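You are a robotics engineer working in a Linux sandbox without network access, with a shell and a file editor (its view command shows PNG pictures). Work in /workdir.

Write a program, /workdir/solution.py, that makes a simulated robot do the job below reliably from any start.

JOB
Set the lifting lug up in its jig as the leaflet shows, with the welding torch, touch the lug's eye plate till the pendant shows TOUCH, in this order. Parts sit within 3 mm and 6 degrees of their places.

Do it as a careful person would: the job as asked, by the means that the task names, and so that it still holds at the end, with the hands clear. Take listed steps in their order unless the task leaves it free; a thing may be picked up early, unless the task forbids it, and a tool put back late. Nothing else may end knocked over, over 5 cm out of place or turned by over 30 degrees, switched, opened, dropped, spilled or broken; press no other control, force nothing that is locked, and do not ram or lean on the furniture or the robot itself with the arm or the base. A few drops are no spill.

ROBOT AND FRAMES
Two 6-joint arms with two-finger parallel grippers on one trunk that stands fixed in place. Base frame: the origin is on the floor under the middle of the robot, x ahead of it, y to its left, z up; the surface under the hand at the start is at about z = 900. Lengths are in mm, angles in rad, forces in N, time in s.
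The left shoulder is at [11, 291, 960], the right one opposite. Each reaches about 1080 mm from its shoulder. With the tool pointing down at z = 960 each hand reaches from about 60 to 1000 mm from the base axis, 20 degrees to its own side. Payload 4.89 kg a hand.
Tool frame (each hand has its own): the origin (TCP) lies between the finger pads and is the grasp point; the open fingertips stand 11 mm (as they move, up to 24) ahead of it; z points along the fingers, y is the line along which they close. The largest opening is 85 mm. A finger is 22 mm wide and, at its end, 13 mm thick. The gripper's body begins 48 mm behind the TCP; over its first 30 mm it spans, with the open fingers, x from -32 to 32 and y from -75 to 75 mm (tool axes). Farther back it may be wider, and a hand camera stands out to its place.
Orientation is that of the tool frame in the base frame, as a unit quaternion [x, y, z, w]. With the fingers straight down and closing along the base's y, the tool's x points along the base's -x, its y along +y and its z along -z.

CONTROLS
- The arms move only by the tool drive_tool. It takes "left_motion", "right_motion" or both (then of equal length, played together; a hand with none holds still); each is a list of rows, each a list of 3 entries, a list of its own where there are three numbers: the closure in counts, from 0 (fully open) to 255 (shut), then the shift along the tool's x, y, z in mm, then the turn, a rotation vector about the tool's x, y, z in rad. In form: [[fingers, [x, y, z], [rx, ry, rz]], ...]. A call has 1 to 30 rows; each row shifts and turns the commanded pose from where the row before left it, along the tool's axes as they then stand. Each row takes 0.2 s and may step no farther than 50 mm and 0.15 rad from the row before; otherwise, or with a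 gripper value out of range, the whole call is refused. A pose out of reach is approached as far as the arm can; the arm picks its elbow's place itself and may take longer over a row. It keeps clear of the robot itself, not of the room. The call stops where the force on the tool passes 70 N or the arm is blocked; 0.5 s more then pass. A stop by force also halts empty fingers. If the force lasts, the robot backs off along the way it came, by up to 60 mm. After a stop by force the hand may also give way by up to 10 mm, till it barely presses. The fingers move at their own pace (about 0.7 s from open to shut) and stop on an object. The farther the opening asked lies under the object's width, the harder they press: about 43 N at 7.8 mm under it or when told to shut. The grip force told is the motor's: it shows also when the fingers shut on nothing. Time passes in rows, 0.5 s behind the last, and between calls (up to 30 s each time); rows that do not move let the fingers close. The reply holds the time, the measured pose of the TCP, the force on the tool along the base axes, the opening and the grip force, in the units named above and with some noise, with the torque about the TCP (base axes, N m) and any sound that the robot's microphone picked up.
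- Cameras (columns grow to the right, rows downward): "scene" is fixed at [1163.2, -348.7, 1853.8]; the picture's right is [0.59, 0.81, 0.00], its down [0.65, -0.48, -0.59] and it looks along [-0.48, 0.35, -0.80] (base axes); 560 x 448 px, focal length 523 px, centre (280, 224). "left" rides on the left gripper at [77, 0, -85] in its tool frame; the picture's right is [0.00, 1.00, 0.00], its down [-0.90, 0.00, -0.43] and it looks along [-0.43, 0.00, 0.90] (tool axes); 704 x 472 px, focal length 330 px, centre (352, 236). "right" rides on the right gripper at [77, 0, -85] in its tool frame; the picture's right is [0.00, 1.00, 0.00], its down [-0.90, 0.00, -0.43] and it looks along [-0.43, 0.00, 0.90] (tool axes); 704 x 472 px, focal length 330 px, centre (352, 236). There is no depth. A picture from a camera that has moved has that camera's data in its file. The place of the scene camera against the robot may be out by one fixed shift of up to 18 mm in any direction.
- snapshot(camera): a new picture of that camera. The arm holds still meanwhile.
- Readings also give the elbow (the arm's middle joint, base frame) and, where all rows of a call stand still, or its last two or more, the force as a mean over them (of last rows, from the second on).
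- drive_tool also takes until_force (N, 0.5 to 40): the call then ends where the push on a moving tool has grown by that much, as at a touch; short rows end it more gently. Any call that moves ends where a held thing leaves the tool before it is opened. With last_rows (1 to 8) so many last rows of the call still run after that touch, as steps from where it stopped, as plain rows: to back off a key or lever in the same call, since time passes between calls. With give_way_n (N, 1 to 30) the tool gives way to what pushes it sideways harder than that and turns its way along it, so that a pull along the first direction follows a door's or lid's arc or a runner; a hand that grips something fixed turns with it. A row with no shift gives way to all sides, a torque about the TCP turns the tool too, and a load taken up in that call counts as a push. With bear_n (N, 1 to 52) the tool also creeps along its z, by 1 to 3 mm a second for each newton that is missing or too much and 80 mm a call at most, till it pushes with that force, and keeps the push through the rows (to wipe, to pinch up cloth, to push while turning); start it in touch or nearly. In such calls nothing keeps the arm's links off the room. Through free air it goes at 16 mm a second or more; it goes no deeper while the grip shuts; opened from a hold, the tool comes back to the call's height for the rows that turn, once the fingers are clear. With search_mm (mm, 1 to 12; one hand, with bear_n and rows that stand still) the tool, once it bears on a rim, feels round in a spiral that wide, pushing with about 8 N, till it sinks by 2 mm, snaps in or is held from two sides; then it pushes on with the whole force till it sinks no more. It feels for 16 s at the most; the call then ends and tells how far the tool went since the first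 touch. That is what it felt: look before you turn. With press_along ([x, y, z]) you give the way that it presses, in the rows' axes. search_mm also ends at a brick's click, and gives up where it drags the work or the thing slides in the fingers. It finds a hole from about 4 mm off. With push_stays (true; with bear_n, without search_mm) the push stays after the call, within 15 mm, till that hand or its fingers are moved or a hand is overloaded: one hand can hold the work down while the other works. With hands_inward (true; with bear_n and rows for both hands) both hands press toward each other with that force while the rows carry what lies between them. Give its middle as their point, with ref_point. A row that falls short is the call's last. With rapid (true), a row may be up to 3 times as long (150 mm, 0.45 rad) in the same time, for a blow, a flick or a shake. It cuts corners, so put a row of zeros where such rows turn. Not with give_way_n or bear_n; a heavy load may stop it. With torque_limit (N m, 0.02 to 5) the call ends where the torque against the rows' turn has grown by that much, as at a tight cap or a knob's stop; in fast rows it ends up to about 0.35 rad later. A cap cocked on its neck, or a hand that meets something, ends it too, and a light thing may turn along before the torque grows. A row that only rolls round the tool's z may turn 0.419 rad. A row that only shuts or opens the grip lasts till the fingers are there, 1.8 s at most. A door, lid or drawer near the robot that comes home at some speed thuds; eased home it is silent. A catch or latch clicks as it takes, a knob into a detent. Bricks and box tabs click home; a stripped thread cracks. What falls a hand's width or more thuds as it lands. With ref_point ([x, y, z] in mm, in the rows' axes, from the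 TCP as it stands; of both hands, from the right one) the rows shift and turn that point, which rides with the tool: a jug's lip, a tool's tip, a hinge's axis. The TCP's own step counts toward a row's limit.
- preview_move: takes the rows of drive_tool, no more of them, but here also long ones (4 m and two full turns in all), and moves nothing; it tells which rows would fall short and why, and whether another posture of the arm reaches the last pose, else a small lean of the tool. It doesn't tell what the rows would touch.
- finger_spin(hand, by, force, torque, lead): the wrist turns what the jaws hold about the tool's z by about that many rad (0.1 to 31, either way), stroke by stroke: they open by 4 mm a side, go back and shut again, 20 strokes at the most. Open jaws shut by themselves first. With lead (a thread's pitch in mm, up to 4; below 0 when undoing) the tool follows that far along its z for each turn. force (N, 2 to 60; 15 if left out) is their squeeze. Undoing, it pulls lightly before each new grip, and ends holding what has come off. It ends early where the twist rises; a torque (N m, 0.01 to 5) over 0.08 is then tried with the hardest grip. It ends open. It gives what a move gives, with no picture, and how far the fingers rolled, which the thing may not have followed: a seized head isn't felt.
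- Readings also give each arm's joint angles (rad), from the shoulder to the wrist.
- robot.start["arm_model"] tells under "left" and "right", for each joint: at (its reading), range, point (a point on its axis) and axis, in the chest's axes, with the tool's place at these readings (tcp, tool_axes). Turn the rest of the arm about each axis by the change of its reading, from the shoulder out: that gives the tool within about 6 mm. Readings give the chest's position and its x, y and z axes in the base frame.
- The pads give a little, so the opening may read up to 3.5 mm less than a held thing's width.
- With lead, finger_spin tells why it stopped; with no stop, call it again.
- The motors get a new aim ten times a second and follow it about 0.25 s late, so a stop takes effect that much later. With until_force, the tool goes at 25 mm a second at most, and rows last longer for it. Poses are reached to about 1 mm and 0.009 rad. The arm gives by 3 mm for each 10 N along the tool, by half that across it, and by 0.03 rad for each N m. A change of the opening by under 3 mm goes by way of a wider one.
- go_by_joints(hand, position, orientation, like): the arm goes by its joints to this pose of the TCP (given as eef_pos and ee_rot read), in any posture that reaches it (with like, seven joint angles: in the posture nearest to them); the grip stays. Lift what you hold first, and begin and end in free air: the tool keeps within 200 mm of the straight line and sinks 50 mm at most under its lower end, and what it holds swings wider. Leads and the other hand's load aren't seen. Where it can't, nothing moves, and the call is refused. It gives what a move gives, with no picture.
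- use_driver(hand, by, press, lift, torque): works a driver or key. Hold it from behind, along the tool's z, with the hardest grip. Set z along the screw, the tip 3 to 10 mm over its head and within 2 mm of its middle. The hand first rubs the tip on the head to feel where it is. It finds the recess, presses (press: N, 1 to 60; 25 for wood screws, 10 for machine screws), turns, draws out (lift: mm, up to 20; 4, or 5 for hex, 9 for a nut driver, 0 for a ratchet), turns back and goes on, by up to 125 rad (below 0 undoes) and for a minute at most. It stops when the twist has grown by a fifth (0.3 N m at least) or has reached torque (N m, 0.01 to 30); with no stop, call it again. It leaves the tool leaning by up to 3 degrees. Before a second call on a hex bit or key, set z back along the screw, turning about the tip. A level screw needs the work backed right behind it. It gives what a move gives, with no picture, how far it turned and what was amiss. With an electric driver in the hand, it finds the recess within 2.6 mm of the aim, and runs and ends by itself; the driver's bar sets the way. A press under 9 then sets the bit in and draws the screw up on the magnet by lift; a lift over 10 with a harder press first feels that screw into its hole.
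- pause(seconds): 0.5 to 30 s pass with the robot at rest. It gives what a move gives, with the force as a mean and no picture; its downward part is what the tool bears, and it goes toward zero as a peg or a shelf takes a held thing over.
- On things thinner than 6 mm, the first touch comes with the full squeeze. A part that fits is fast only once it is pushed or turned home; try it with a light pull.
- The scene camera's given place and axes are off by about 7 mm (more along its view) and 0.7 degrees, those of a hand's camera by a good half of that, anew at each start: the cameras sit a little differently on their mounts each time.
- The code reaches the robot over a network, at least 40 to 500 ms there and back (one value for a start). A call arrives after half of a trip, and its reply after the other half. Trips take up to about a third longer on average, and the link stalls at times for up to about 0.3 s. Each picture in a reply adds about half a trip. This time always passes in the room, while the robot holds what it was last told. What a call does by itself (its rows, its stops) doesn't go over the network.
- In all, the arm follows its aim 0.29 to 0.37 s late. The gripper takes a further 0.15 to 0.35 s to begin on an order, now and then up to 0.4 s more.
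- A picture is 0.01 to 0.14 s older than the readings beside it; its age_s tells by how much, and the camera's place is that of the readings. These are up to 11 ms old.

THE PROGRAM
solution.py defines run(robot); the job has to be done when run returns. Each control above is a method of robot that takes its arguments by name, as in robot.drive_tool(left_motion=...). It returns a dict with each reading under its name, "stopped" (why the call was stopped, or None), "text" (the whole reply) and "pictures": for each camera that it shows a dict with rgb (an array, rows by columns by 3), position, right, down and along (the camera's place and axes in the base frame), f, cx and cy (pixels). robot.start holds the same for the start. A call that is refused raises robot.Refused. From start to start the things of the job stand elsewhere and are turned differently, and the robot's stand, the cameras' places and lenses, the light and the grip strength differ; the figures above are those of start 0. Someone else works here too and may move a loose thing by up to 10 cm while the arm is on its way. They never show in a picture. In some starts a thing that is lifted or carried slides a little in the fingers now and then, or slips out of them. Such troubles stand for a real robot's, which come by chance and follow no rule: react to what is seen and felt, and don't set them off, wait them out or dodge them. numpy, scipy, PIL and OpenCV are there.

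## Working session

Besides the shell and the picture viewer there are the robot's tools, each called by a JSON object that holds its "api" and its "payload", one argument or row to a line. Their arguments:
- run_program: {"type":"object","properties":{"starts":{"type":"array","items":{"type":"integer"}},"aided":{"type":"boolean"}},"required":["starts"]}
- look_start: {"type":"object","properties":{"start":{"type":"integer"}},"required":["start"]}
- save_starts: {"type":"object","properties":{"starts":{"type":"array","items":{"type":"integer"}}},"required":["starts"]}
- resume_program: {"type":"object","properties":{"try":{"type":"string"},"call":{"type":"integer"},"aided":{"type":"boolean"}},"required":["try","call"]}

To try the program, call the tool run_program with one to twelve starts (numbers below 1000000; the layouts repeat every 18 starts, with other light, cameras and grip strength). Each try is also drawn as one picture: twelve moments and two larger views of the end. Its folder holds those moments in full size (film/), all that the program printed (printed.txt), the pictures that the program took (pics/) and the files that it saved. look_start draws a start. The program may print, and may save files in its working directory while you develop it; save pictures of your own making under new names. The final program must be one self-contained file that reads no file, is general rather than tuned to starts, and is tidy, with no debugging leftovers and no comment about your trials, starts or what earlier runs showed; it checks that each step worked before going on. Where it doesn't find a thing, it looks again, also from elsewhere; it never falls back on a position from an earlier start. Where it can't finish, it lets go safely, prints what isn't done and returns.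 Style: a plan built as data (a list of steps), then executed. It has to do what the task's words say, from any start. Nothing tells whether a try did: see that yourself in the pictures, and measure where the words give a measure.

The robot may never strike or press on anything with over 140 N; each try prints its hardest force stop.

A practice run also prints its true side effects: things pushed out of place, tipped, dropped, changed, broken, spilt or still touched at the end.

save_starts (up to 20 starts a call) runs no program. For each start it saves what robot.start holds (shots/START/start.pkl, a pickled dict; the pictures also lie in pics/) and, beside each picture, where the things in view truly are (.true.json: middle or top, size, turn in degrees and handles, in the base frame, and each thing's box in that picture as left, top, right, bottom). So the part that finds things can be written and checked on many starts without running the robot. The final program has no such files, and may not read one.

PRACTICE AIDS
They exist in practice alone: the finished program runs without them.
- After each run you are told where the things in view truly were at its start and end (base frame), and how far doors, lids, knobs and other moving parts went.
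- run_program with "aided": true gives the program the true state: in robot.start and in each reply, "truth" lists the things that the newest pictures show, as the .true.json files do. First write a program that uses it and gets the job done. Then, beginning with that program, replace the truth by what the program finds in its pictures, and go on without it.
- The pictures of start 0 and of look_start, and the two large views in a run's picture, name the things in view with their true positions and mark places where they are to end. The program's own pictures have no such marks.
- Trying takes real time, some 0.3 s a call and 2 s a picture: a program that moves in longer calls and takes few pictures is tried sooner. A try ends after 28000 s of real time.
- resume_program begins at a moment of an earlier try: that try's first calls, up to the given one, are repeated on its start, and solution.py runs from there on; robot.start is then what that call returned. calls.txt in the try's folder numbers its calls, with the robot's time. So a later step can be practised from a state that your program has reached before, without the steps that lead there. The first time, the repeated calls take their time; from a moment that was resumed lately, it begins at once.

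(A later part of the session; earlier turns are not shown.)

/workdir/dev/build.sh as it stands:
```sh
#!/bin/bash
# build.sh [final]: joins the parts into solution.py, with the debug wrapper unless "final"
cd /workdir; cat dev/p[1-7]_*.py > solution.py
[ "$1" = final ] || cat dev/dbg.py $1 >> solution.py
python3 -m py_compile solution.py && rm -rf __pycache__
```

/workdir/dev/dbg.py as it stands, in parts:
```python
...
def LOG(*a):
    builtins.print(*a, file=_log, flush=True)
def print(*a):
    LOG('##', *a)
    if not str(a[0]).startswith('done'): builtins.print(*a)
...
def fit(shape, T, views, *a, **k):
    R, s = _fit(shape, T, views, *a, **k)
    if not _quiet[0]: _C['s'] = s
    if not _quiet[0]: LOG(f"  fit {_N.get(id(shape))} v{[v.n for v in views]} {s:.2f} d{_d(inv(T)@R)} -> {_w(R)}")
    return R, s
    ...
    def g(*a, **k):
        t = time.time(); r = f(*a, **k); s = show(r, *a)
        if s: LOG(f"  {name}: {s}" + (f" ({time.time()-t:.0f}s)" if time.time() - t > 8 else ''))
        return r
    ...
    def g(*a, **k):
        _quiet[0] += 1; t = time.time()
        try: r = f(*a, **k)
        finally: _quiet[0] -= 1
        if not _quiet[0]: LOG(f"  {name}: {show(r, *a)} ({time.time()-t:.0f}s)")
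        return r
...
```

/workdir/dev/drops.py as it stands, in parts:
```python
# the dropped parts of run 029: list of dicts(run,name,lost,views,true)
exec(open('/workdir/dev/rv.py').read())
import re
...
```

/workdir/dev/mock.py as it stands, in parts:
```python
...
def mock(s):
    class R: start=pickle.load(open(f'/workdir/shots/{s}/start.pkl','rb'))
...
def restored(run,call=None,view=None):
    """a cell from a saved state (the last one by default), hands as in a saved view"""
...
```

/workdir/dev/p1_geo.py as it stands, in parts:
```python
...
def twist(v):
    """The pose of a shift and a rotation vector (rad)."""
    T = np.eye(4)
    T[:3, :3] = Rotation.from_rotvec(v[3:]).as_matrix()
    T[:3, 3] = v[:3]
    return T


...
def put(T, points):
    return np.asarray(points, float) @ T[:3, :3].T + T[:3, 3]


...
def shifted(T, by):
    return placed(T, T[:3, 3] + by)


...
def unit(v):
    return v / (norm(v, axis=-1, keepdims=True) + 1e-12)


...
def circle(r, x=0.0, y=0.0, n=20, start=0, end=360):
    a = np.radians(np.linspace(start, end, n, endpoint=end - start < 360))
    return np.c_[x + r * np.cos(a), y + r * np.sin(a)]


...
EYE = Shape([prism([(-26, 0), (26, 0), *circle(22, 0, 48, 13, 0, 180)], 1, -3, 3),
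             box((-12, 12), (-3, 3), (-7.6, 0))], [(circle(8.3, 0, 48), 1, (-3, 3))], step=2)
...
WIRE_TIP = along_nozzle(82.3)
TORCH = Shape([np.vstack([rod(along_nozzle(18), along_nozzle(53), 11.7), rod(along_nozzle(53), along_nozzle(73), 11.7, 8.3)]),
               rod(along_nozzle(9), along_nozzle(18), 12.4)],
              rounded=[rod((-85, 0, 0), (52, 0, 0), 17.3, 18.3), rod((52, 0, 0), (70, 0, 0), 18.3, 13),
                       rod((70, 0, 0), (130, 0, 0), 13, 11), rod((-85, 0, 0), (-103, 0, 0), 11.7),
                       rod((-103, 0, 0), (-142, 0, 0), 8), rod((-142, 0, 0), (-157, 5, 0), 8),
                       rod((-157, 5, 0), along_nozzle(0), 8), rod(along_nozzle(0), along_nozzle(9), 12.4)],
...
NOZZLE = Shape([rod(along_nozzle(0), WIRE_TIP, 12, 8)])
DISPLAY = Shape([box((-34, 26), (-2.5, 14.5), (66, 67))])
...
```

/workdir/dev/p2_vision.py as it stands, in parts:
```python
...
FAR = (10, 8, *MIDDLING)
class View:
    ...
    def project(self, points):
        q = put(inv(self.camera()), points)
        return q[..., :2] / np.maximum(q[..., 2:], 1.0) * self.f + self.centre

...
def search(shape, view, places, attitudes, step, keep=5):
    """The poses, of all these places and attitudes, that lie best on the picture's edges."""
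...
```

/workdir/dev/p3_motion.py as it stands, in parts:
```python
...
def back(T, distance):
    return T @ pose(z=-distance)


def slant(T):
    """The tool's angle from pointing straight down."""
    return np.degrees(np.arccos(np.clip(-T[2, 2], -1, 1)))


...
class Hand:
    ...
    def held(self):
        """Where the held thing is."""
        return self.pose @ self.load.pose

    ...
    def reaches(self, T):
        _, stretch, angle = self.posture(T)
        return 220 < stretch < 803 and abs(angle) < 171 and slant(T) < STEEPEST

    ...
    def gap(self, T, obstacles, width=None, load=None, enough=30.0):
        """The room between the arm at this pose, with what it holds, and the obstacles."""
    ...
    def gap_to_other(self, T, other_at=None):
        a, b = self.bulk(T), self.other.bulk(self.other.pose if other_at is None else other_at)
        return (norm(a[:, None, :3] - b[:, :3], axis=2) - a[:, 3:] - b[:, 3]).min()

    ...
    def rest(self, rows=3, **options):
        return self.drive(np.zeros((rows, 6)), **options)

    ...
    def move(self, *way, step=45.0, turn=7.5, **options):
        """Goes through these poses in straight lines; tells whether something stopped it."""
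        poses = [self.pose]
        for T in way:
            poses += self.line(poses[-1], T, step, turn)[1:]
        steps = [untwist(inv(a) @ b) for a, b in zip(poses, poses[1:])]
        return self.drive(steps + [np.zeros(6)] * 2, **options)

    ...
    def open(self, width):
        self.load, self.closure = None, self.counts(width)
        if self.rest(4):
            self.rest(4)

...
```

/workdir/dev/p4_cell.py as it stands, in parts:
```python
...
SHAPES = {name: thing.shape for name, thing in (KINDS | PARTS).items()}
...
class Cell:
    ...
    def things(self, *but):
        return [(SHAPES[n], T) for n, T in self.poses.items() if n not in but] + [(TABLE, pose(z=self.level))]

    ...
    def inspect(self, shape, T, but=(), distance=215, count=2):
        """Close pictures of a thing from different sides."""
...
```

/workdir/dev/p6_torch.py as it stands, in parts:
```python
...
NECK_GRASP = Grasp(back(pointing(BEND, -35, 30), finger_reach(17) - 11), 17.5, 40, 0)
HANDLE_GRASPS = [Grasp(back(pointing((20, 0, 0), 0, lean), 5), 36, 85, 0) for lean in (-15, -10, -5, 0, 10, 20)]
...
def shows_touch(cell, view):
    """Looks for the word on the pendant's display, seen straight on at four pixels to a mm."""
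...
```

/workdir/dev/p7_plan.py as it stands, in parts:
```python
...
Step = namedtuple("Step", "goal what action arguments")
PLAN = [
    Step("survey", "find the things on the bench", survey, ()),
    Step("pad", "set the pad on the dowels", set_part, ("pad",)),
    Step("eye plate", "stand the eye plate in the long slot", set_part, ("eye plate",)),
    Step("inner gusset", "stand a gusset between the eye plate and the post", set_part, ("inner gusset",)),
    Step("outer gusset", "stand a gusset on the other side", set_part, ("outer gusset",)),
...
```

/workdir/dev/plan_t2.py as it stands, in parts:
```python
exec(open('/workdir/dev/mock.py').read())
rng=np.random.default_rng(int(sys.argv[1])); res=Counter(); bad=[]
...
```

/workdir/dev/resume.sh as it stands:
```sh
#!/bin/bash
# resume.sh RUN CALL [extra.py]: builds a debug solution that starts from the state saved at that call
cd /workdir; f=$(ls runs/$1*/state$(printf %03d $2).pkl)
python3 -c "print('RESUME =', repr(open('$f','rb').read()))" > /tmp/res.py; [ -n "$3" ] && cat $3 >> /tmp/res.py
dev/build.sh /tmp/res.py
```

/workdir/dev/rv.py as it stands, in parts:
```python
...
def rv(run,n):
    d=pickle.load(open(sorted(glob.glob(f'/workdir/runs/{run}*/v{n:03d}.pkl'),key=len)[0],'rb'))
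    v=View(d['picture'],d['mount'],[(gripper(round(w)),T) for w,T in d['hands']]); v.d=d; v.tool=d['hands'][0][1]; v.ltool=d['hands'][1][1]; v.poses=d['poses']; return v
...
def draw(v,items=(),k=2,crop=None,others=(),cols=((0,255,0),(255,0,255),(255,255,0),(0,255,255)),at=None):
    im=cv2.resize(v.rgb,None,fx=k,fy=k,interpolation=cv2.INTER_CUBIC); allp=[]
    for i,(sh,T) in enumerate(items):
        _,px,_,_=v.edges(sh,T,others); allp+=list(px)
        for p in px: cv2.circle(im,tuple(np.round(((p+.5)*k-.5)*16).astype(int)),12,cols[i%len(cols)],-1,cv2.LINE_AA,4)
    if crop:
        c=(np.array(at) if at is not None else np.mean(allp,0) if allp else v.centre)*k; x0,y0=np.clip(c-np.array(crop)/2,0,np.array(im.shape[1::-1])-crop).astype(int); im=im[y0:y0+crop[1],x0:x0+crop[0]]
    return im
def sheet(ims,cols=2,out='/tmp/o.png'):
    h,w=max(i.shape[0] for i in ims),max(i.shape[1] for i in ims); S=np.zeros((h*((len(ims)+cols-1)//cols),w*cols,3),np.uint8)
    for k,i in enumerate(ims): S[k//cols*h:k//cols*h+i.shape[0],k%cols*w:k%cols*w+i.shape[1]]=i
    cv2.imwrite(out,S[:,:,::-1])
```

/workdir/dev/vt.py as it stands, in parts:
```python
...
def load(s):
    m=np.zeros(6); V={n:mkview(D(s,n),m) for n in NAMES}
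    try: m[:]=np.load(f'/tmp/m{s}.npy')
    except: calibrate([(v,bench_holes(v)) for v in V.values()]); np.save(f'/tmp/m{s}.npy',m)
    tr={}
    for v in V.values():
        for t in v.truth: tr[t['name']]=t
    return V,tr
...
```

View /tmp/o.png

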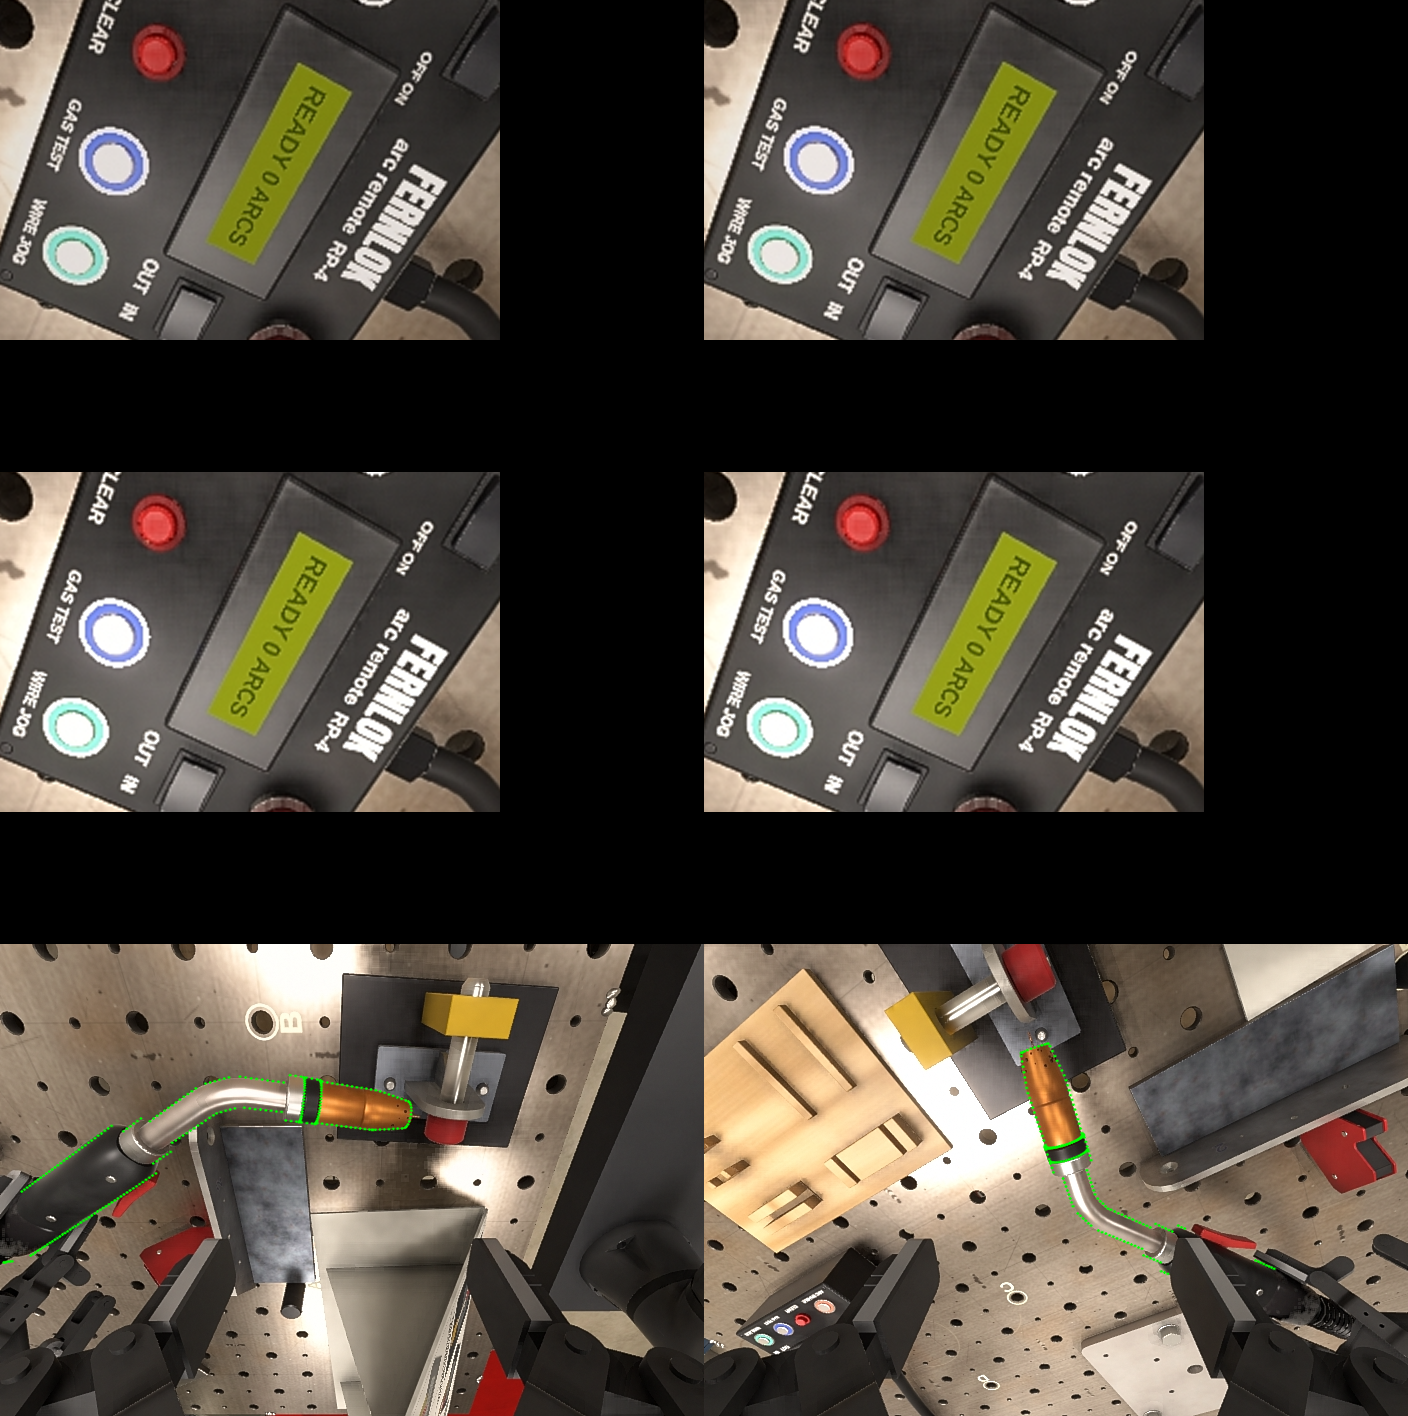

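View /workdir/runs/032_start213/film.png

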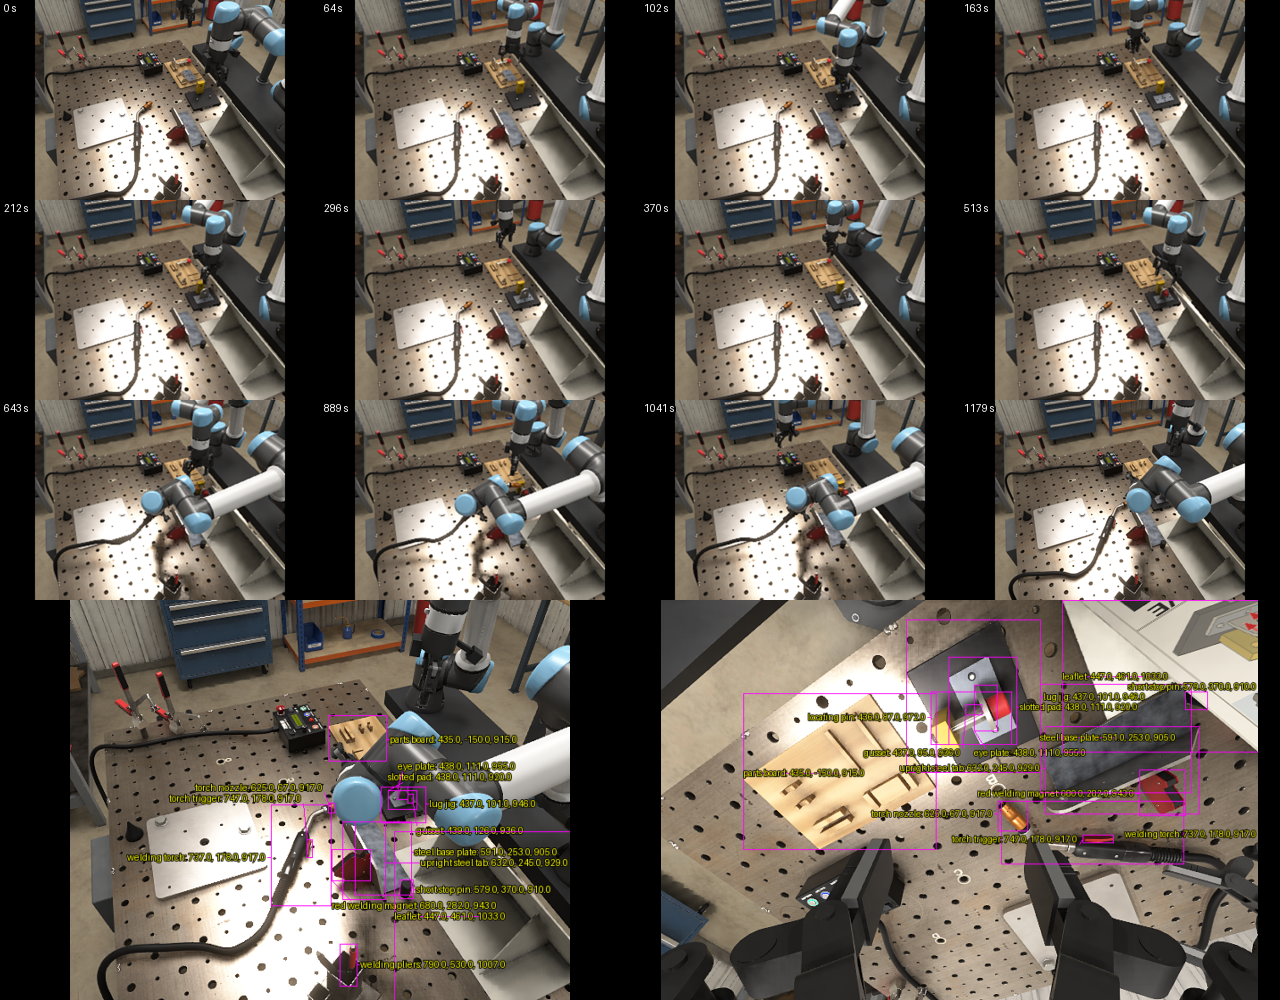

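```bash
cd /workdir; cat runs/032_start213/printed.txt | cut -c1-300 | tail -8; sed -n 255,275p runs/032_start213/calls.txt | cut -c1-260; for s in 212 214 215 216 217 219 220 221 222 223; do echo == $s; grep -A40 "^## touch" runs/032_start$s/log.txt | grep -E "until_force': 3|choose_touch" | tail -3 | cut -c1-130; grep -B4 "until_force': 3" runs/032_start$s/log.txt | grep measure_torch | cut -c1-150; done
```

```text
trouble (touch the eye plate till the pendant shows TOUCH): the pendant did not show TOUCH
trouble (touch the eye plate till the pendant shows TOUCH): the pendant did not show TOUCH
trouble (touch the eye plate till the pendant shows TOUCH): the pendant did not show TOUCH
trouble (touch the eye plate till the pendant shows TOUCH): the pendant did not show TOUCH
trouble (touch the eye plate till the pendant shows TOUCH): the pendant did not show TOUCH
trouble (touch the eye plate till the pendant shows TOUCH): the pendant did not show TOUCH
not done: touch the eye plate till the pendant shows TOUCH; put the torch back; look the lug over and take the hands clear
calls 475 pics 126 real 2690 cpu 303
255 649.0 s snapshot
256 657.5 s drive_tool
257 657.6 s snapshot
258 659.0 s drive_tool
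259 660.2 s drive_tool
260 661.5 s drive_tool
261 664.2 s drive_tool
262 665.9 s drive_tool
263 665.9 s snapshot
264 667.7 s drive_tool
265 669.3 s drive_tool
266 669.4 s snapshot
267 671.0 s drive_tool
268 672.6 s drive_tool
269 672.7 s snapshot
270 674.2 s drive_tool
271 675.9 s drive_tool
272 676.0 s snapshot
273 678.3 s drive_tool
274 680.0 s drive_tool
275 689.4 s drive_tool
== 212
  choose_touch: [ 27.4   1.3 -27.2] tip [570.  107.7 987.5] n [ 47.4 -52.7  70.6]
 c221 t574.3 l [ 830.   161.  1020.1] y-163.9 t35.7 F[ 3.9  2.3 -4. ] w34.4 {'until_force': 3}  
 c224 t578.1 l [ 828.1  162.2 1016.3] y-163.9 t35.7 F[ 3.9  3.  -4.2] w34.4 {'until_force': 3}  
  measure_torch: left tip [ 575.5  100.7 1003. ] hold [ 19.4  -0.3   7.6  -1.8 -20.4  -1.2] F[ 3.3  2.1 -4.9] M[2.6 6.9 7.5]
== 214
  choose_touch: [ 22.1   2.5 -33. ] tip [434.2 -11.1 988.1] n [ -3.6 -70.7  70.7]
  choose_touch: [ 22.3   2.4 -34. ] tip [434.2 -11.1 988.1] n [ -3.6 -70.7  70.7]
 c238 t622.1 l [ 697.5   24.3 1023.2] y-179.1 t44.6 F[  2.1   2.3 -10.2] w36.6 {'until_force': 3}  
  measure_torch: left tip [ 435.2  -24.1 1000.3] hold [ 18.5  -1.4  10.   -2.8 -26.1  -6.4] F[ 2.8  3.7 -9.7] M[ 3.6  8.3 10.6] (8s)
== 215
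  choose_touch: [ 27.9   0.  -28. ] tip [491.5 120.  994. ] n [ -0.3   0.4 100. ]
  choose_touch: [ 28.1   0.6 -27.6] tip [491.5 120.  994. ] n [ -0.3   0.4 100. ]
 c304 t876.9 l [ 751.9  176.7 1026.4] y-166.6 t39.0 F[ 3.8  1.9 -9.5] w34.4 {'until_force': 3}  
  measure_torch: left tip [ 491.8  118.6 1011.4] hold [ 21.3  -0.4   7.9  -1.6 -26.7  -1.4] F[ 2.9  1.8 -9.4] M[1.7 5.4 8.2]
== 216
  choose_touch: [ 36.   0. -28.] tip [425.3  14.2 993.9] n [  0.1  -0.3 100. ]
  choose_touch: [ 35.8   1.2 -27.4] tip [425.3  14.2 993.9] n [  0.1  -0.3 100. ]
 c407 t1106.2 l [ 675.4  105.7 1023. ] y-159.6 t40.4 F[ 1.5  0.4 -9.6] w34.4 {'until_force': 3}  
  measure_torch: left tip [ 425.3   14.8 1016.2] hold [ 20.8  -1.    8.3  -2.  -28.2  -1.1] F[  3.    1.8 -10. ] M[1.7 5.7 3.9]
== 217
  choose_touch: [ 35.5   0.8 -28.3] tip [575.3 114.9 994.1] n [  0.1  -0.1 100. ]
 c312 t859.3 l [ 823.1  205.7 1028.7] y-150.5 t31.7 F[ 3.9  0.7 -2.9] w33.9 {'until_force': 3}  
 c315 t863.0 l [ 823.7  204.9 1026.4] y-150.4 t31.7 F[ 3.4  0.6 -3. ] w33.9 {'until_force': 3}  
  measure_torch: left tip [ 573.6  115.5 1011.5] hold [ 20.   -0.6   4.5  -1.1 -11.7  -0.2] F[ 4.   1.2 -4.1] M[1.6 6.3 3.2]
== 219
  choose_touch: [ 35.7   0.  -28. ] tip [526.6 115.6 994.6] n [  0.3   0.  100. ] (9s)
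  choose_touch: [ 35.2   1.3 -28.4] tip [526.6 115.6 994.6] n [  0.3   0.  100. ]
 c244 t719.6 l [ 775.8  203.6 1024. ] y-155.6 t36.3 F[ 3.1  1.  -3.3] w34.3 {'until_force': 3}  
  measure_torch: left tip [ 525.5  116.6 1013.3] hold [ 19.4  -0.3   3.   -1.3 -20.4  -0.5] F[ 3.8  1.4 -4.1] M[1.7 7.1 3.2]
== 220
  choose_touch: [ 36.2   0.  -28. ] tip [475.1  64.9 994. ] n [  0.1   0.2 100. ]
  choose_touch: [ 36.    0.7 -28.1] tip [475.1  64.9 994. ] n [  0.1   0.2 100. ]
 c291 t770.0 l [ 721.6  155.  1026.4] y-153.4 t34.5 F[ 3.   1.6 -4. ] w34.0 {'until_force': 3}  
  measure_torch: left tip [ 475.2   65.9 1010.3] hold [ 19.3  -0.1   3.2  -1.2 -18.   -0.4] F[ 2.9  1.5 -3.8] M[1.4 6.  3.5]
== 221
 c229 t585.3 l [ 825.5  167.5 1023. ] y-158.8 t40.4 F[ 3.1  1.  -8.1] w34.3 {'until_force': 3}  
 c232 t588.9 l [ 825.8  166.7 1021.1] y-159.2 t40.6 F[ 2.3  0.3 -8.9] w34.3 {'until_force': 3}  
 c235 t592.9 l [ 826.   163.5 1018. ] y-159.2 t40.7 F[  2.7   1.1 -10. ] w34.3 {'until_force': 3}  
  measure_torch: left tip [ 574.7   78.5 1008.1] hold [ 20.8   0.3   9.9  -2.3 -27.3  -1.3] F[ 3.6  0.9 -9.1] M[1.9 5.3 2.5]
== 222
  choose_touch: [ 27.2   3.8 -27.3] tip [560.7 144.7 986.9] n [ 32.  -63.2  70.5]
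  choose_touch: [ 27.5   2.8 -27. ] tip [560.7 144.7 986.9] n [ 32.  -63.2  70.5]
 c235 t630.2 l [ 821.6  200.2 1010.8] y-164.1 t36.4 F[ 3.8  1.3 -3.9] w34.9 {'until_force': 3}  
  measure_torch: left tip [566.3 133.2 998.6] hold [ 19.6   0.4   7.6  -2.1 -19.9  -1.8] F[ 2.4  2.5 -4.1] M[3.4 8.2 8.1]
== 223
  choose_touch: [ 28.9   0.  -20. ] tip [485.9  44.7 988.3] n [ 68.4 -18.1  70.7]
  choose_touch: [ 28.6   0.9 -19.2] tip [485.9  44.7 988.3] n [ 68.4 -18.1  70.7]
 c403 t1158.7 l [ 744.9  101.7 1012.4] y-157.8 t26.7 F[ 7.2  1.6 -4.6] w34.6 {'until_force': 3}  
  measure_torch: left tip [ 495.1   43.4 1003.2] hold [ 18.3  -0.2   6.6  -1.1 -16.8  -0.5] F[ 4.3  2.  -4.5] M[2.3 6.7 5.4]
```

```bash
cd /workdir; tail -8 runs/032_start213/log.txt | cut -c1-200; grep -n -A12 "^NOZZLE\|^WIRE_TIP\|^TORCH" dev/p1_geo.py dev/p2_vision.py | cut -c1-220 | head -30; cat > /tmp/a.py <<'E'
exec(open('/workdir/dev/rv.py').read())
ims=[]
for n,m in ((62,64),(63,64),(73,75),(74,75)):
    v=rv('032_start213',n); w=rv('032_start213',m); ld=w.d['load'][1]; T=v.ltool@ld[1]; p=v.project(put(T,WIRE_TIP))
    im=draw(v,[(TORCH,T),(EYE,v.poses['eye plate'])],6,None)
    cv2.circle(im,tuple(int(x) for x in (p+.5)*6-.5),5,(255,0,0),1)
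    x,y=(p*6).astype(int); ims.append(im[max(0,y-230):y+230,max(0,x-320):x+320])
for n in (65,66,67,68,76,77,78,79):
    v=rv('032_start213',n); T=v.ltool@v.d['load'][1][1]; print(n,put(inv(v.poses['eye plate']),put(T,WIRE_TIP)))
sheet(ims,2)
E
OMP_NUM_THREADS=1 python3 /tmp/a.py
```

```text
## trouble (touch the eye plate till the pendant shows TOUCH): the pendant did not show TOUCH
 look 124 right call 467
 look 125 right call 469
 look 126 left call 470
  best TORCH v[124, 125, 126] 0.72 d[  5.4   1.6  -3.2  -6.8  -2.7 -11.3] -> [ 606.2  152.5 1038.3] y22.6 t40.1
  measure_torch: left tip [ 361.4  120.3 1053.3] hold [  9.5  -0.1  10.9  -2.1 -28.   -1.9] F[10.9  2.3 -4.2] M[3.8 1.3 3.6]
 c472 t1171.7 l [621.9 158.1 983.4] y180.0 t57.6 F[ 9.2  1.8 -0.2] w34.2 {'until_force': 8} stopped in row 22 (left hand): the force on the tool changed by as much as was asked; the commanded pose now
## not done: touch the eye plate till the pendant shows TOUCH; put the torch back; look the lug over and take the hands clear
dev/p1_geo.py:215:WIRE_TIP = along_nozzle(82.3)
dev/p1_geo.py:216:TORCH = Shape([np.vstack([rod(along_nozzle(18), along_nozzle(53), 11.7), rod(along_nozzle(53), along_nozzle(73), 11.7, 8.3)]),
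dev/p1_geo.py-217-               rod(along_nozzle(9), along_nozzle(18), 12.4)],
dev/p1_geo.py-218-              rounded=[rod((-85, 0, 0), (52, 0, 0), 17.3, 18.3), rod((52, 0, 0), (70, 0, 0), 18.3, 13),
dev/p1_geo.py-219-                       rod((70, 0, 0), (130, 0, 0), 13, 11), rod((-85, 0, 0), (-103, 0, 0), 11.7),
dev/p1_geo.py-220-                       rod((-103, 0, 0), (-142, 0, 0), 8), rod((-142, 0, 0), (-157, 5, 0), 8),
dev/p1_geo.py-221-                       rod((-157, 5, 0), along_nozzle(0), 8), rod(along_nozzle(0), along_nozzle(9), 12.4)],
dev/p1_geo.py-222-              hidden=[box((-75, -20), (15, 29), (-7, 7))])
dev/p1_geo.py:223:NOZZLE = Shape([rod(along_nozzle(0), WIRE_TIP, 12, 8)])
dev/p1_geo.py-224-DISPLAY = Shape([box((-34, 26), (-2.5, 14.5), (66, 67))])
dev/p1_geo.py-225-PATCH = Shape([box((-90, 90), (-90, 90), (25, 30))], step=30)
dev/p1_geo.py-226-TABLE = Shape([box((250, 1300), (-700, 900), (-40, 0))], step=2000)
dev/p1_geo.py-227-
dev/p1_geo.py-228-
dev/p1_geo.py-229-def finger_reach(width):
dev/p1_geo.py-230-    """How far the fingertips stand ahead of the TCP at this opening."""
dev/p1_geo.py-231-    return np.sqrt(57.15 ** 2 - (width / 2 - 5) ** 2) - 32.1
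dev/p1_geo.py-232-
dev/p1_geo.py-233-
dev/p1_geo.py-234-@lru_cache(None)
dev/p1_geo.py-235-def gripper(width):
65 [-16.13  -1.17  62.86]
66 [-13.52   0.23  61.88]
67 [-12.45   0.08  60.24]
68 [-11.55   0.13  59.14]
76 [-15.63  -1.19  61.76]
77 [-14.67  -0.43  62.06]
78 [-12.17   0.16  59.64]
79 [-12.23  -0.02  58.83]
```

View /tmp/o.png

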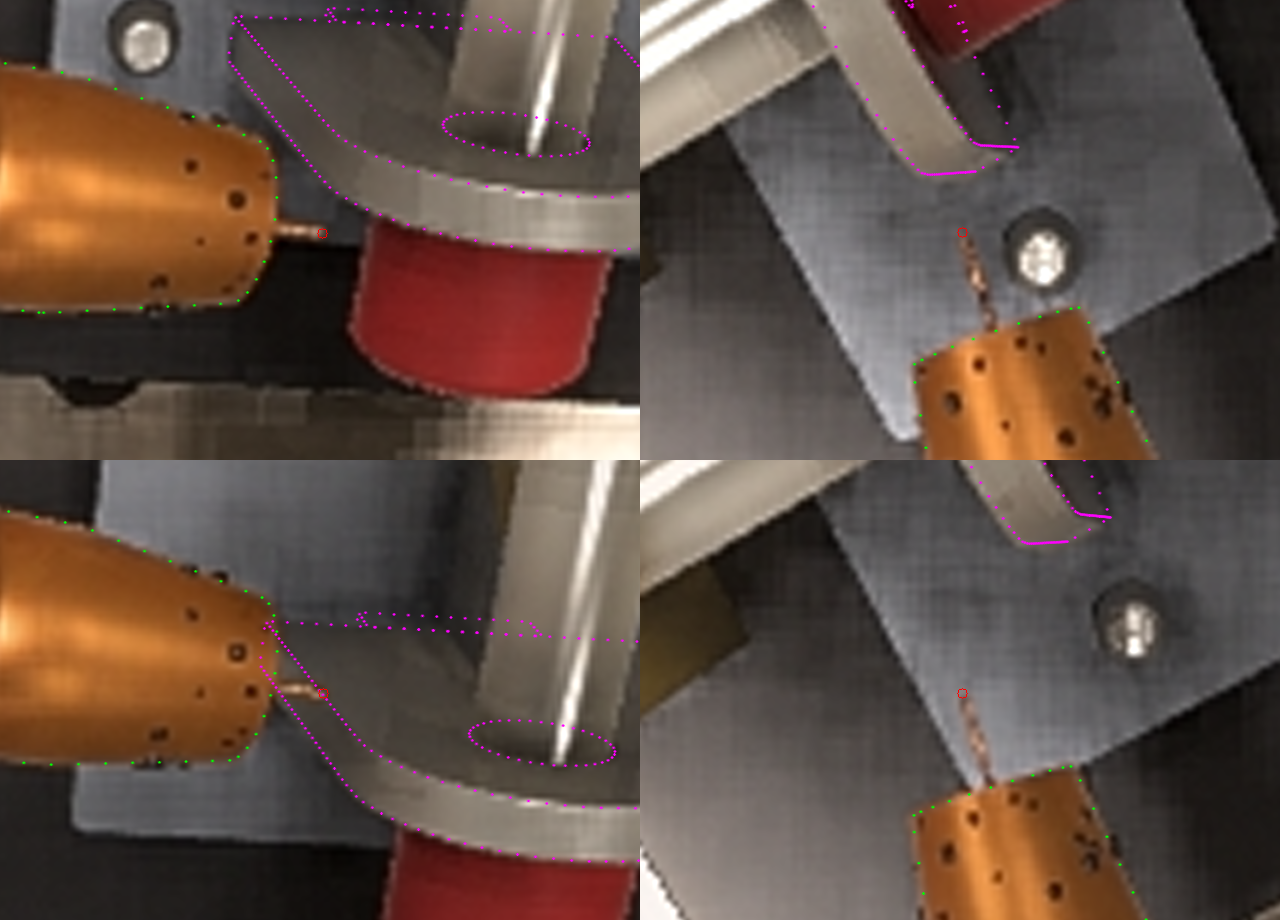

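```bash
cd /workdir; python3 - <<'E' > /tmp/x.py
import pickle
d=pickle.load(open('/workdir/runs/032_start213/v065.pkl','rb'))
print('_HOLD = np.array(',d['load'][1][1].tolist(),')')
print('''
def _exp(cell):
    left=cell.left; left.load=left.load._replace(pose=_HOLD); n=unit(np.array([70.7,-4,70.6]))
    for k in range(4):
        views=cell.inspect(NOZZLE, left.held, distance=170)
        T,s=fit(TORCH,left.held,views,(15,15,15,10,6,6),cell.things(),FAR)
        LOG('TIP est',put(inv(cell.poses['eye plate']),put(left.held,WIRE_TIP)),'seen',put(inv(cell.poses['eye plate']),put(T,WIRE_TIP)),left.force,left.width)
        LOG('TOUCH',shows_touch(cell,cell.inspect(DISPLAY, cell.poses["pendant"], ["pendant"], 200, 1)[0]))
        left.move(shifted(left.pose,-n*2) if k<2 else shifted(left.pose,n*10),step=1,until_force=3); left.rest(5)
PLAN[:]=[Step('exp','exp',_exp,())]
''')
E
dev/resume.sh 032_start213 237 /tmp/x.py
```

```text
(no output)
```

{"api": "resume_program", "payload": {
  "try": "032_start213",
  "call": 263
}}

```text
start 213: the program ran to its end; ended at 684 s after 8 calls; force stops 0; side effects: none; picture: runs/033_start213/film.png
truly, at the start (base frame, mm): lug jig middle [437.0, 101.0, 946.0], turned 177.0 degrees; slotted pad middle [427.0, -94.0, 920.0], turned -90.0 degrees; eye plate middle [483.0, -205.0, 949.0], turned -90.0 degrees; gusset middle [483.0, -52.0, 929.0], turned 0.0 degrees; gusset middle [483.0, -112.0, 929.0], turned 0.0 degrees; locating pin middle [411.0, -215.0, 930.0], turned -90.0 degrees; welding torch middle [804.0, 188.0, 917.0], turned 118.0 degrees; upright steel tab middle [632.0, 245.0, 929.0], turned -90.0 degrees; steel base plate middle [591.0, 253.0, 905.0], turned -90.0 degrees; red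 welding magnet middle [680.0, 282.0, 943.0], turned 0.0 degrees; leaflet middle [435.0, 455.0, 1033.0], turned -90.0 degrees; arc enable button middle [582.0, -224.0, 961.0], slid to -0.0 (shut 0.0, open 2.0); short stop pin middle [579.0, 370.0, 910.0], turned -90.0 degrees; clear button middle [583.0, -259.0, 963.0], slid to -0.0 (shut 0.0, open 2.0); voltage trim knob middle [622.0, -214.0, 971.0], turned to -0.0 degrees (shut -90.0, open 90.0); parts board middle [435.0, -150.0, 915.0], turned -90.0 degrees
truly, at the end (base frame, mm): lug jig middle [437.0, 98.0, 946.0], turned 177.0 degrees; slotted pad middle [442.0, -91.0, 918.0], turned -91.0 degrees; eye plate middle [438.0, 109.0, 933.0], turned 176.0 degrees; gusset middle [442.0, 198.0, 910.0], turned -94.0 degrees; gusset middle [435.0, 82.0, 927.0], turned 128.0 degrees; locating pin middle [416.0, -213.0, 930.0], turned -90.0 degrees; welding torch middle [804.0, 189.0, 917.0], turned 117.0 degrees; voltage trim knob middle [622.0, -214.0, 971.0], turned to -0.0 degrees (shut -90.0, open 90.0); pendant power switch middle [662.0, -214.0, 964.0], turned to 12.0 degrees (shut -12.0, open 12.0); clear button middle [583.0, -259.0, 963.0], slid to -0.0 (shut 0.0, open 2.0); upright steel tab middle [632.0, 245.0, 929.0], turned -90.0 degrees; emergency stop button middle [662.0, -329.0, 979.0], slid to 0.0 (shut 0.0, open 5.0); red welding magnet middle [680.0, 282.0, 943.0], turned 0.0 degrees; arc enable button middle [582.0, -224.0, 961.0], slid to -0.0 (shut 0.0, open 2.0); gas test button middle [585.0, -294.0, 961.0], slid to -0.0 (shut 0.0, open 2.0); torch trigger middle [814.0, 192.0, 917.0], turned to -0.0 degrees (shut 0.0, open 9.0)
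truly, parts that move: arc enable button slides from 0 (shut) to 2 (open) mm: -0 at the start, -0 to -0 on the way, -0 at the end; clear button slides from 0 (shut) to 2 (open) mm: -0 at the start, -0 to -0 on the way, -0 at the end; voltage trim knob turns from -90 (shut) to 90 (open) degrees: -0 at the start, -0 to -0 on the way, -0 at the end; gas test button slides from 0 (shut) to 2 (open) mm: -0 at the start, -0 to -0 on the way, -0 at the end; wire jog button slides from 0 (shut) to 2 (open) mm: -0 at the start, -0 to -0 on the way, -0 at the end; pendant power switch turns from -12 (shut) to 12 (open) degrees: 12 at the start, 12 to 12 on the way, 12 at the end; jog direction switch turns from -12 (shut) to 12 (open) degrees: -12 at the start, -12 to -12 on the way, -12 at the end; emergency stop button slides from 0 (shut) to 5 (open) mm: 0 at the start, 0 to 0 on the way, 0 at the end
trouble (exp): the thing slipped out of the fingers
Traceback (most recent call last):
  File "solution.py", line 1865, in run
    try: _run(robot)
         ~~~~^^^^^^^
  File "solution.py", line 1753, in run
    step.action(cell, *step.arguments)
    ~~~~~~~~~~~^^^^^^^^^^^^^^^^^^^^^^^
  File "solution.py", line 1872, in _exp
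    left=cell.left; left.load=left.load._replace(pose=_HOLD); n=unit(np.array([70.7,-4,70.6]))
                              ^^^^^^^^^^^^^^^^^^
AttributeError: 'NoneType' object has no attribute '_replace'

calls 245 pics 3 real 23 cpu 7
```

```bash
cd /workdir; for s in 222 214 216 215 221 212; do echo == $s; grep -A22 "^## torch back" runs/032_start$s/log.txt | grep -v "look\|calib" | head -9 | cut -c1-170; done
```

```text
== 222
## torch back call 240 t639.1 cpu169
  best TORCH v[58, 59, 60] 0.72 d[ 0.8  0.  -0.4 -1.6 -1.2 -1. ] -> [ 703.5  198.6 1048.1] y28.6 t28.1
  measure_torch: left tip [ 464.9  154.2 1095.9] hold [ 18.7   0.5   7.6  -0.8 -21.1  -0.5] F[12.5  1.6 -3.1] M[ 3.5 -4.3  0.6]
  settle: [ -0.3  -0.5 -32.3   0.1   0.5   0.4]
 c253 t670.2 r [ 529.   166.7 1162.7] y-169.8 t36.8 F[-0.1  0.  -0.5] w60.3 {'until_force': 5}  
  shut: w0.0 F[0.4 0.6 0.3]
## trouble (put the torch back): the right hand did not catch hold
## torch back call 256 t676.4 cpu176
## trouble (put the torch back): there is no free way for the right arm
== 214
## torch back call 243 t630.9 cpu147
  best TORCH v[56, 57, 58] 0.66 d[ 4.1  1.8 -2.8 -2.4  0.1 -4.9] -> [ 603.4   55.9 1043. ] y23.8 t29.6
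  measure_torch: left tip [ 361.1   29.9 1085.6] hold [ 13.8   0.9  10.6  -1.6 -25.9  -1. ] F[11.9  1.4 -9.2] M[ 3.4 -4.1  1.4]
  settle: [ -0.8  -6.1 -34.6  -1.3   1.9   2.2]
 c256 t661.9 r [ 423.3   36.3 1158.4] y-175.4 t37.2 F[-0.3 -1.1 -0.1] w59.9 {'until_force': 5}  
  shut: w0.2 F[-0.7 -0.2  0.2]
## trouble (put the torch back): the right hand did not catch hold
## torch back call 259 t668.7 cpu154
  best TORCH v[59, 60, 61] 0.70 d[-0.1  0.  -0.3 -0.1 -2.6 -0.3] -> [ 595.6   50.4 1050. ] y31.2 t26.1
== 216
## torch back call 412 t1115.2 cpu302
  best TORCH v[93, 94, 95] 0.73 d[ 0.5  0.5 -4.1 -1.2 -6.  -0.1] -> [ 603.6   47.2 1043.1] y32.3 t27.8
  measure_torch: left tip [ 366.8  -13.9 1080.2] hold [ 18.5  -0.4  11.6  -0.8 -34.2  -0.6] F[10.9  2.2 -8.3] M[ 3.  -2.   1.4]
  settle: [-0.1 -0.  -1.1 -0.1  0.2 -0. ]
 c423 t1148.2 r [ 458.   -25.2 1095.8] y-164.9 t39.0 F[ 0.3 -0.6  0.2] w60.4 {'until_force': 5}  
  shut: w21.6 F[ 2.7  2.3 -0.6]
## trouble (put the torch back): the right hand did not catch hold
## torch back call 426 t1154.7 cpu309
  best TORCH v[96, 97, 98] 0.77 d[ 3.3 -0.1 -3.9 -0.2 -7.8 -0. ] -> [ 602.    47.  1041.4] y34.1 t26.1
== 215
## torch back call 309 t886.5 cpu226
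  best TORCH v[74, 75, 76] 0.72 d[ 0.2 -0.  -2.2 -1.3 -3.3 -0.9] -> [ 701.8  148.5 1046.8] y30.3 t26.5
  measure_torch: left tip [ 463.5   97.1 1088.5] hold [ 20.2  -0.4   9.8  -0.6 -30.   -0.2] F[11.4  2.8 -8.7] M[ 3.4 -3.3  2.9]
 c321 t922.2 r [ 555.2   83.3 1102.5] y-167.9 t36.9 F[-0.6  0.  -0.8] w60.5 {'until_force': 5}  
  shut: w18.5 F[ 2.1  1.2 -0.5]
## trouble (put the torch back): there is no place for the left hand to wait
## torch back call 324 t931.3 cpu270
 c327 t975.0 r [887.2  71.8 936.5] y-142.3 t30.7 F[-1.4  0.4 -2.1] w16.7 {'until_force': 8} stopped in row 13 (right hand): the force on the tool changed by as much as wa
## trouble (put the torch back): there is no free way for the left arm
== 221
## torch back call 240 t601.3 cpu140
  best TORCH v[58, 59, 60] 0.68 d[-0.   0.9 -3.9 -1.9 -7.5 -0. ] -> [ 746.3   98.5 1039.2] y33.8 t26.9
  measure_torch: left tip [ 510.3   30.1 1067.9] hold [ 19.    1.4  13.3  -0.6 -34.9  -0.7] F[ 9.5  2.4 -8.2] M[ 2.6 -0.8  1.2]
 c252 t634.1 r [ 602.4   23.  1087.9] y-163.5 t40.2 F[-0.3  0.9 -0.3] w60.3 {'until_force': 5}  
  shut: w18.1 F[ 1.4  1.5 -0.4]
## trouble (put the torch back): there is no place for the left hand to wait
## torch back call 255 t642.2 cpu164
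 c258 t671.1 r [933.3  24.1 944. ] y-141.3 t30.1 F[-3.7 -0.9 -1.9] w15.4 {'until_force': 8} stopped in row 7 (right hand): the force on the tool changed by as much as was
## trouble (put the torch back): there is no free way for the left arm
== 212
## torch back call 229 t586.9 cpu138
  best TORCH v[57, 58, 59] 0.72 d[ 0.1  0.3 -3.1 -1.5  0.1 -0.6] -> [ 752.4  152.6 1047.7] y27.9 t31.4
  measure_torch: left tip [ 514.   110.  1098.1] hold [ 18.2   0.2  10.4  -0.4 -20.3  -0.3] F[11.8  1.4 -3.8] M[ 3.6 -4.6  1.2] (13s)
 c241 t620.2 r [ 606.2   95.  1111.5] y-167.4 t39.4 F[ 1.  -0.1  0. ] w60.0 {'until_force': 5}  
  shut: w18.5 F[ 2.5  0.7 -0.4]
 c249 t648.3 r [937.7  73.  947.1] y-142.9 t30.7 F[ 1.8  0.5 -0.4] w18.1 {'until_force': 8} stopped in row 8 (right hand): the force on the tool changed by as much as was
  fit TORCH v[61, 62] 0.34 d[ 1.5 -1.3 -0.3  1.4 -0.4 -1.1] -> [1003.3  229.5  916.5] y71.4 t1.5
  find TORCH v[63] [0.73, 0.56, 0.49, 0.44, 0.44] [1005.   227.7  917. ] y66.0 t1.0 3.2s
  fit TORCH v[64, 65] 0.81 d[-1.5  1.   0.5  0.5  0.2 -0.2] -> [1003.4  226.7  917.4] y65.8 t0.5
```

```bash
cd /workdir; cat > /tmp/a.py <<'E'
exec(open('/workdir/dev/mock.py').read())
import re
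for s in range(212,224):
    log=open(f'/workdir/runs/032_start{s}/log.txt').read()
    if '## touch' not in log: continue
    call=int(re.search(r'## touch call (\d+)',log)[1])
    n=int(re.findall(r'look (\d+) left',log[:log.index('## touch')])[-1])
    c=restored(f'032_start{s}',call,n); L,R=c.left,c.right; H=c.handover
    RT=H@NECK_GRASP.pose
    out=f"{s} take: gap "+' '.join(f"{L.gap_to_other(H@g.pose,RT):.0f}{'' if L.reaches(H@g.pose) else '!'}" for g in HANDLE_GRASPS)+f" real {L.gap_to_other(L.pose,RT):.0f} leaflet {L.gap(L.pose,[(SHAPES['leaflet'],c.poses['leaflet'])],enough=200):.0f} slant {slant(L.pose):.0f} Heul {Rotation.from_matrix(H[:3,:3]).as_euler('ZYX',True)}"
    for m in re.finditer(r'## torch back call (\d+).*?best TORCH v\[\d+, \d+, (\d+)\] \S+ d\[(.*?)\]',log,re.S):
        c=restored(f'032_start{s}',int(m[1]),int(m[2])); L,R=c.left,c.right
        if not L.load: continue
        d=np.array(m[3].split(),float); T=L.held@twist(np.r_[d[:3],np.radians(d[3:])])
        out+=f" | back gap {R.gap_to_other(T@NECK_GRASP.pose):.0f}/{R.gap_to_other(back(T@NECK_GRASP.pose,70)):.0f} leaf {L.gap(L.pose,[(SHAPES['leaflet'],c.poses['leaflet'])],enough=200):.0f} sl {slant(L.pose):.0f} {Rotation.from_matrix(T[:3,:3]).as_euler('ZYX',True)}"
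    print(out)
E
OMP_NUM_THREADS=1 python3 /tmp/a.py
```

```text
212 take: gap 67 73 76 68 52 16 real 67 leaflet 28 slant 42 Heul [ 30.8  22.6 -21.3] | back gap 41/39 leaf 19 sl 47 [ 27.9  20.5 -24.3]
213 take: gap 42 59 76 68 55 23 real 40 leaflet 170 slant 47 Heul [ 31.6  24.5 -27.2]
214 take: gap 95 85 76 68 56 36 real 97 leaflet 46 slant 41 Heul [ 31.2  22.  -18.1] | back gap 31/-7 leaf 43 sl 51 [ 23.8  18.3 -23.7] | back gap 78/55 leaf 43 sl 51 [ 31.2  19.3 -18. ]
215 take: gap 60 73 76 68 52 16 real 59 leaflet 33 slant 40 Heul [ 30.9  21.6 -18.9] | back gap 22/17 leaf 24 sl 51 [ 30.2  17.1 -20.6]
216 take: gap 93 85 76 68 56 38 real 91 leaflet 42 slant 44 Heul [ 31.   23.4 -21.5] | back gap 71/40 leaf 39 sl 55 [ 32.3  16.7 -22.6] | back gap 78/58 leaf 32 sl 61 [ 34.1  16.2 -20.8]
217 take: gap 79 83 76 68 51 14 real 84 leaflet 33 slant 32 Heul [ 30.8  20.1 -14.9] | back gap 71/64 leaf 36 sl 34 [ 29.9  19.1 -17.5]
219 take: gap 64 75 76 68 52 15 real 64 leaflet 39 slant 40 Heul [ 30.7  22.  -16.9] | back gap 36/27 leaf 36 sl 45 [ 30.   20.2 -19.9]
220 take: gap 80 85 76 68 56 24 real 82 leaflet 52 slant 39 Heul [ 31.2  21.6 -15.8] | back gap 61/38 leaf 45 sl 42 [ 30.1  21.1 -19.3]
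221 take: gap 89 85 76 68 56 25 real 88 leaflet 20 slant 43 Heul [ 31.6  22.7 -21.4] | back gap 69/67 leaf -3 sl 54 [ 33.8  14.7 -22.9]
222 take: gap 43 54 65 68 46 9 real 44 leaflet 37 slant 40 Heul [ 31.2  22.2 -18.2] | back gap 12/-0 leaf 38 sl 45 [ 28.6  18.8 -21.2]
223 take: gap 95 85 76 68 56 36 real 96 leaflet 46 slant 41 Heul [ 31.9  22.4 -19.9] | back gap 90/66 leaf 44 sl 44 [ 30.   21.2 -20.6]
```

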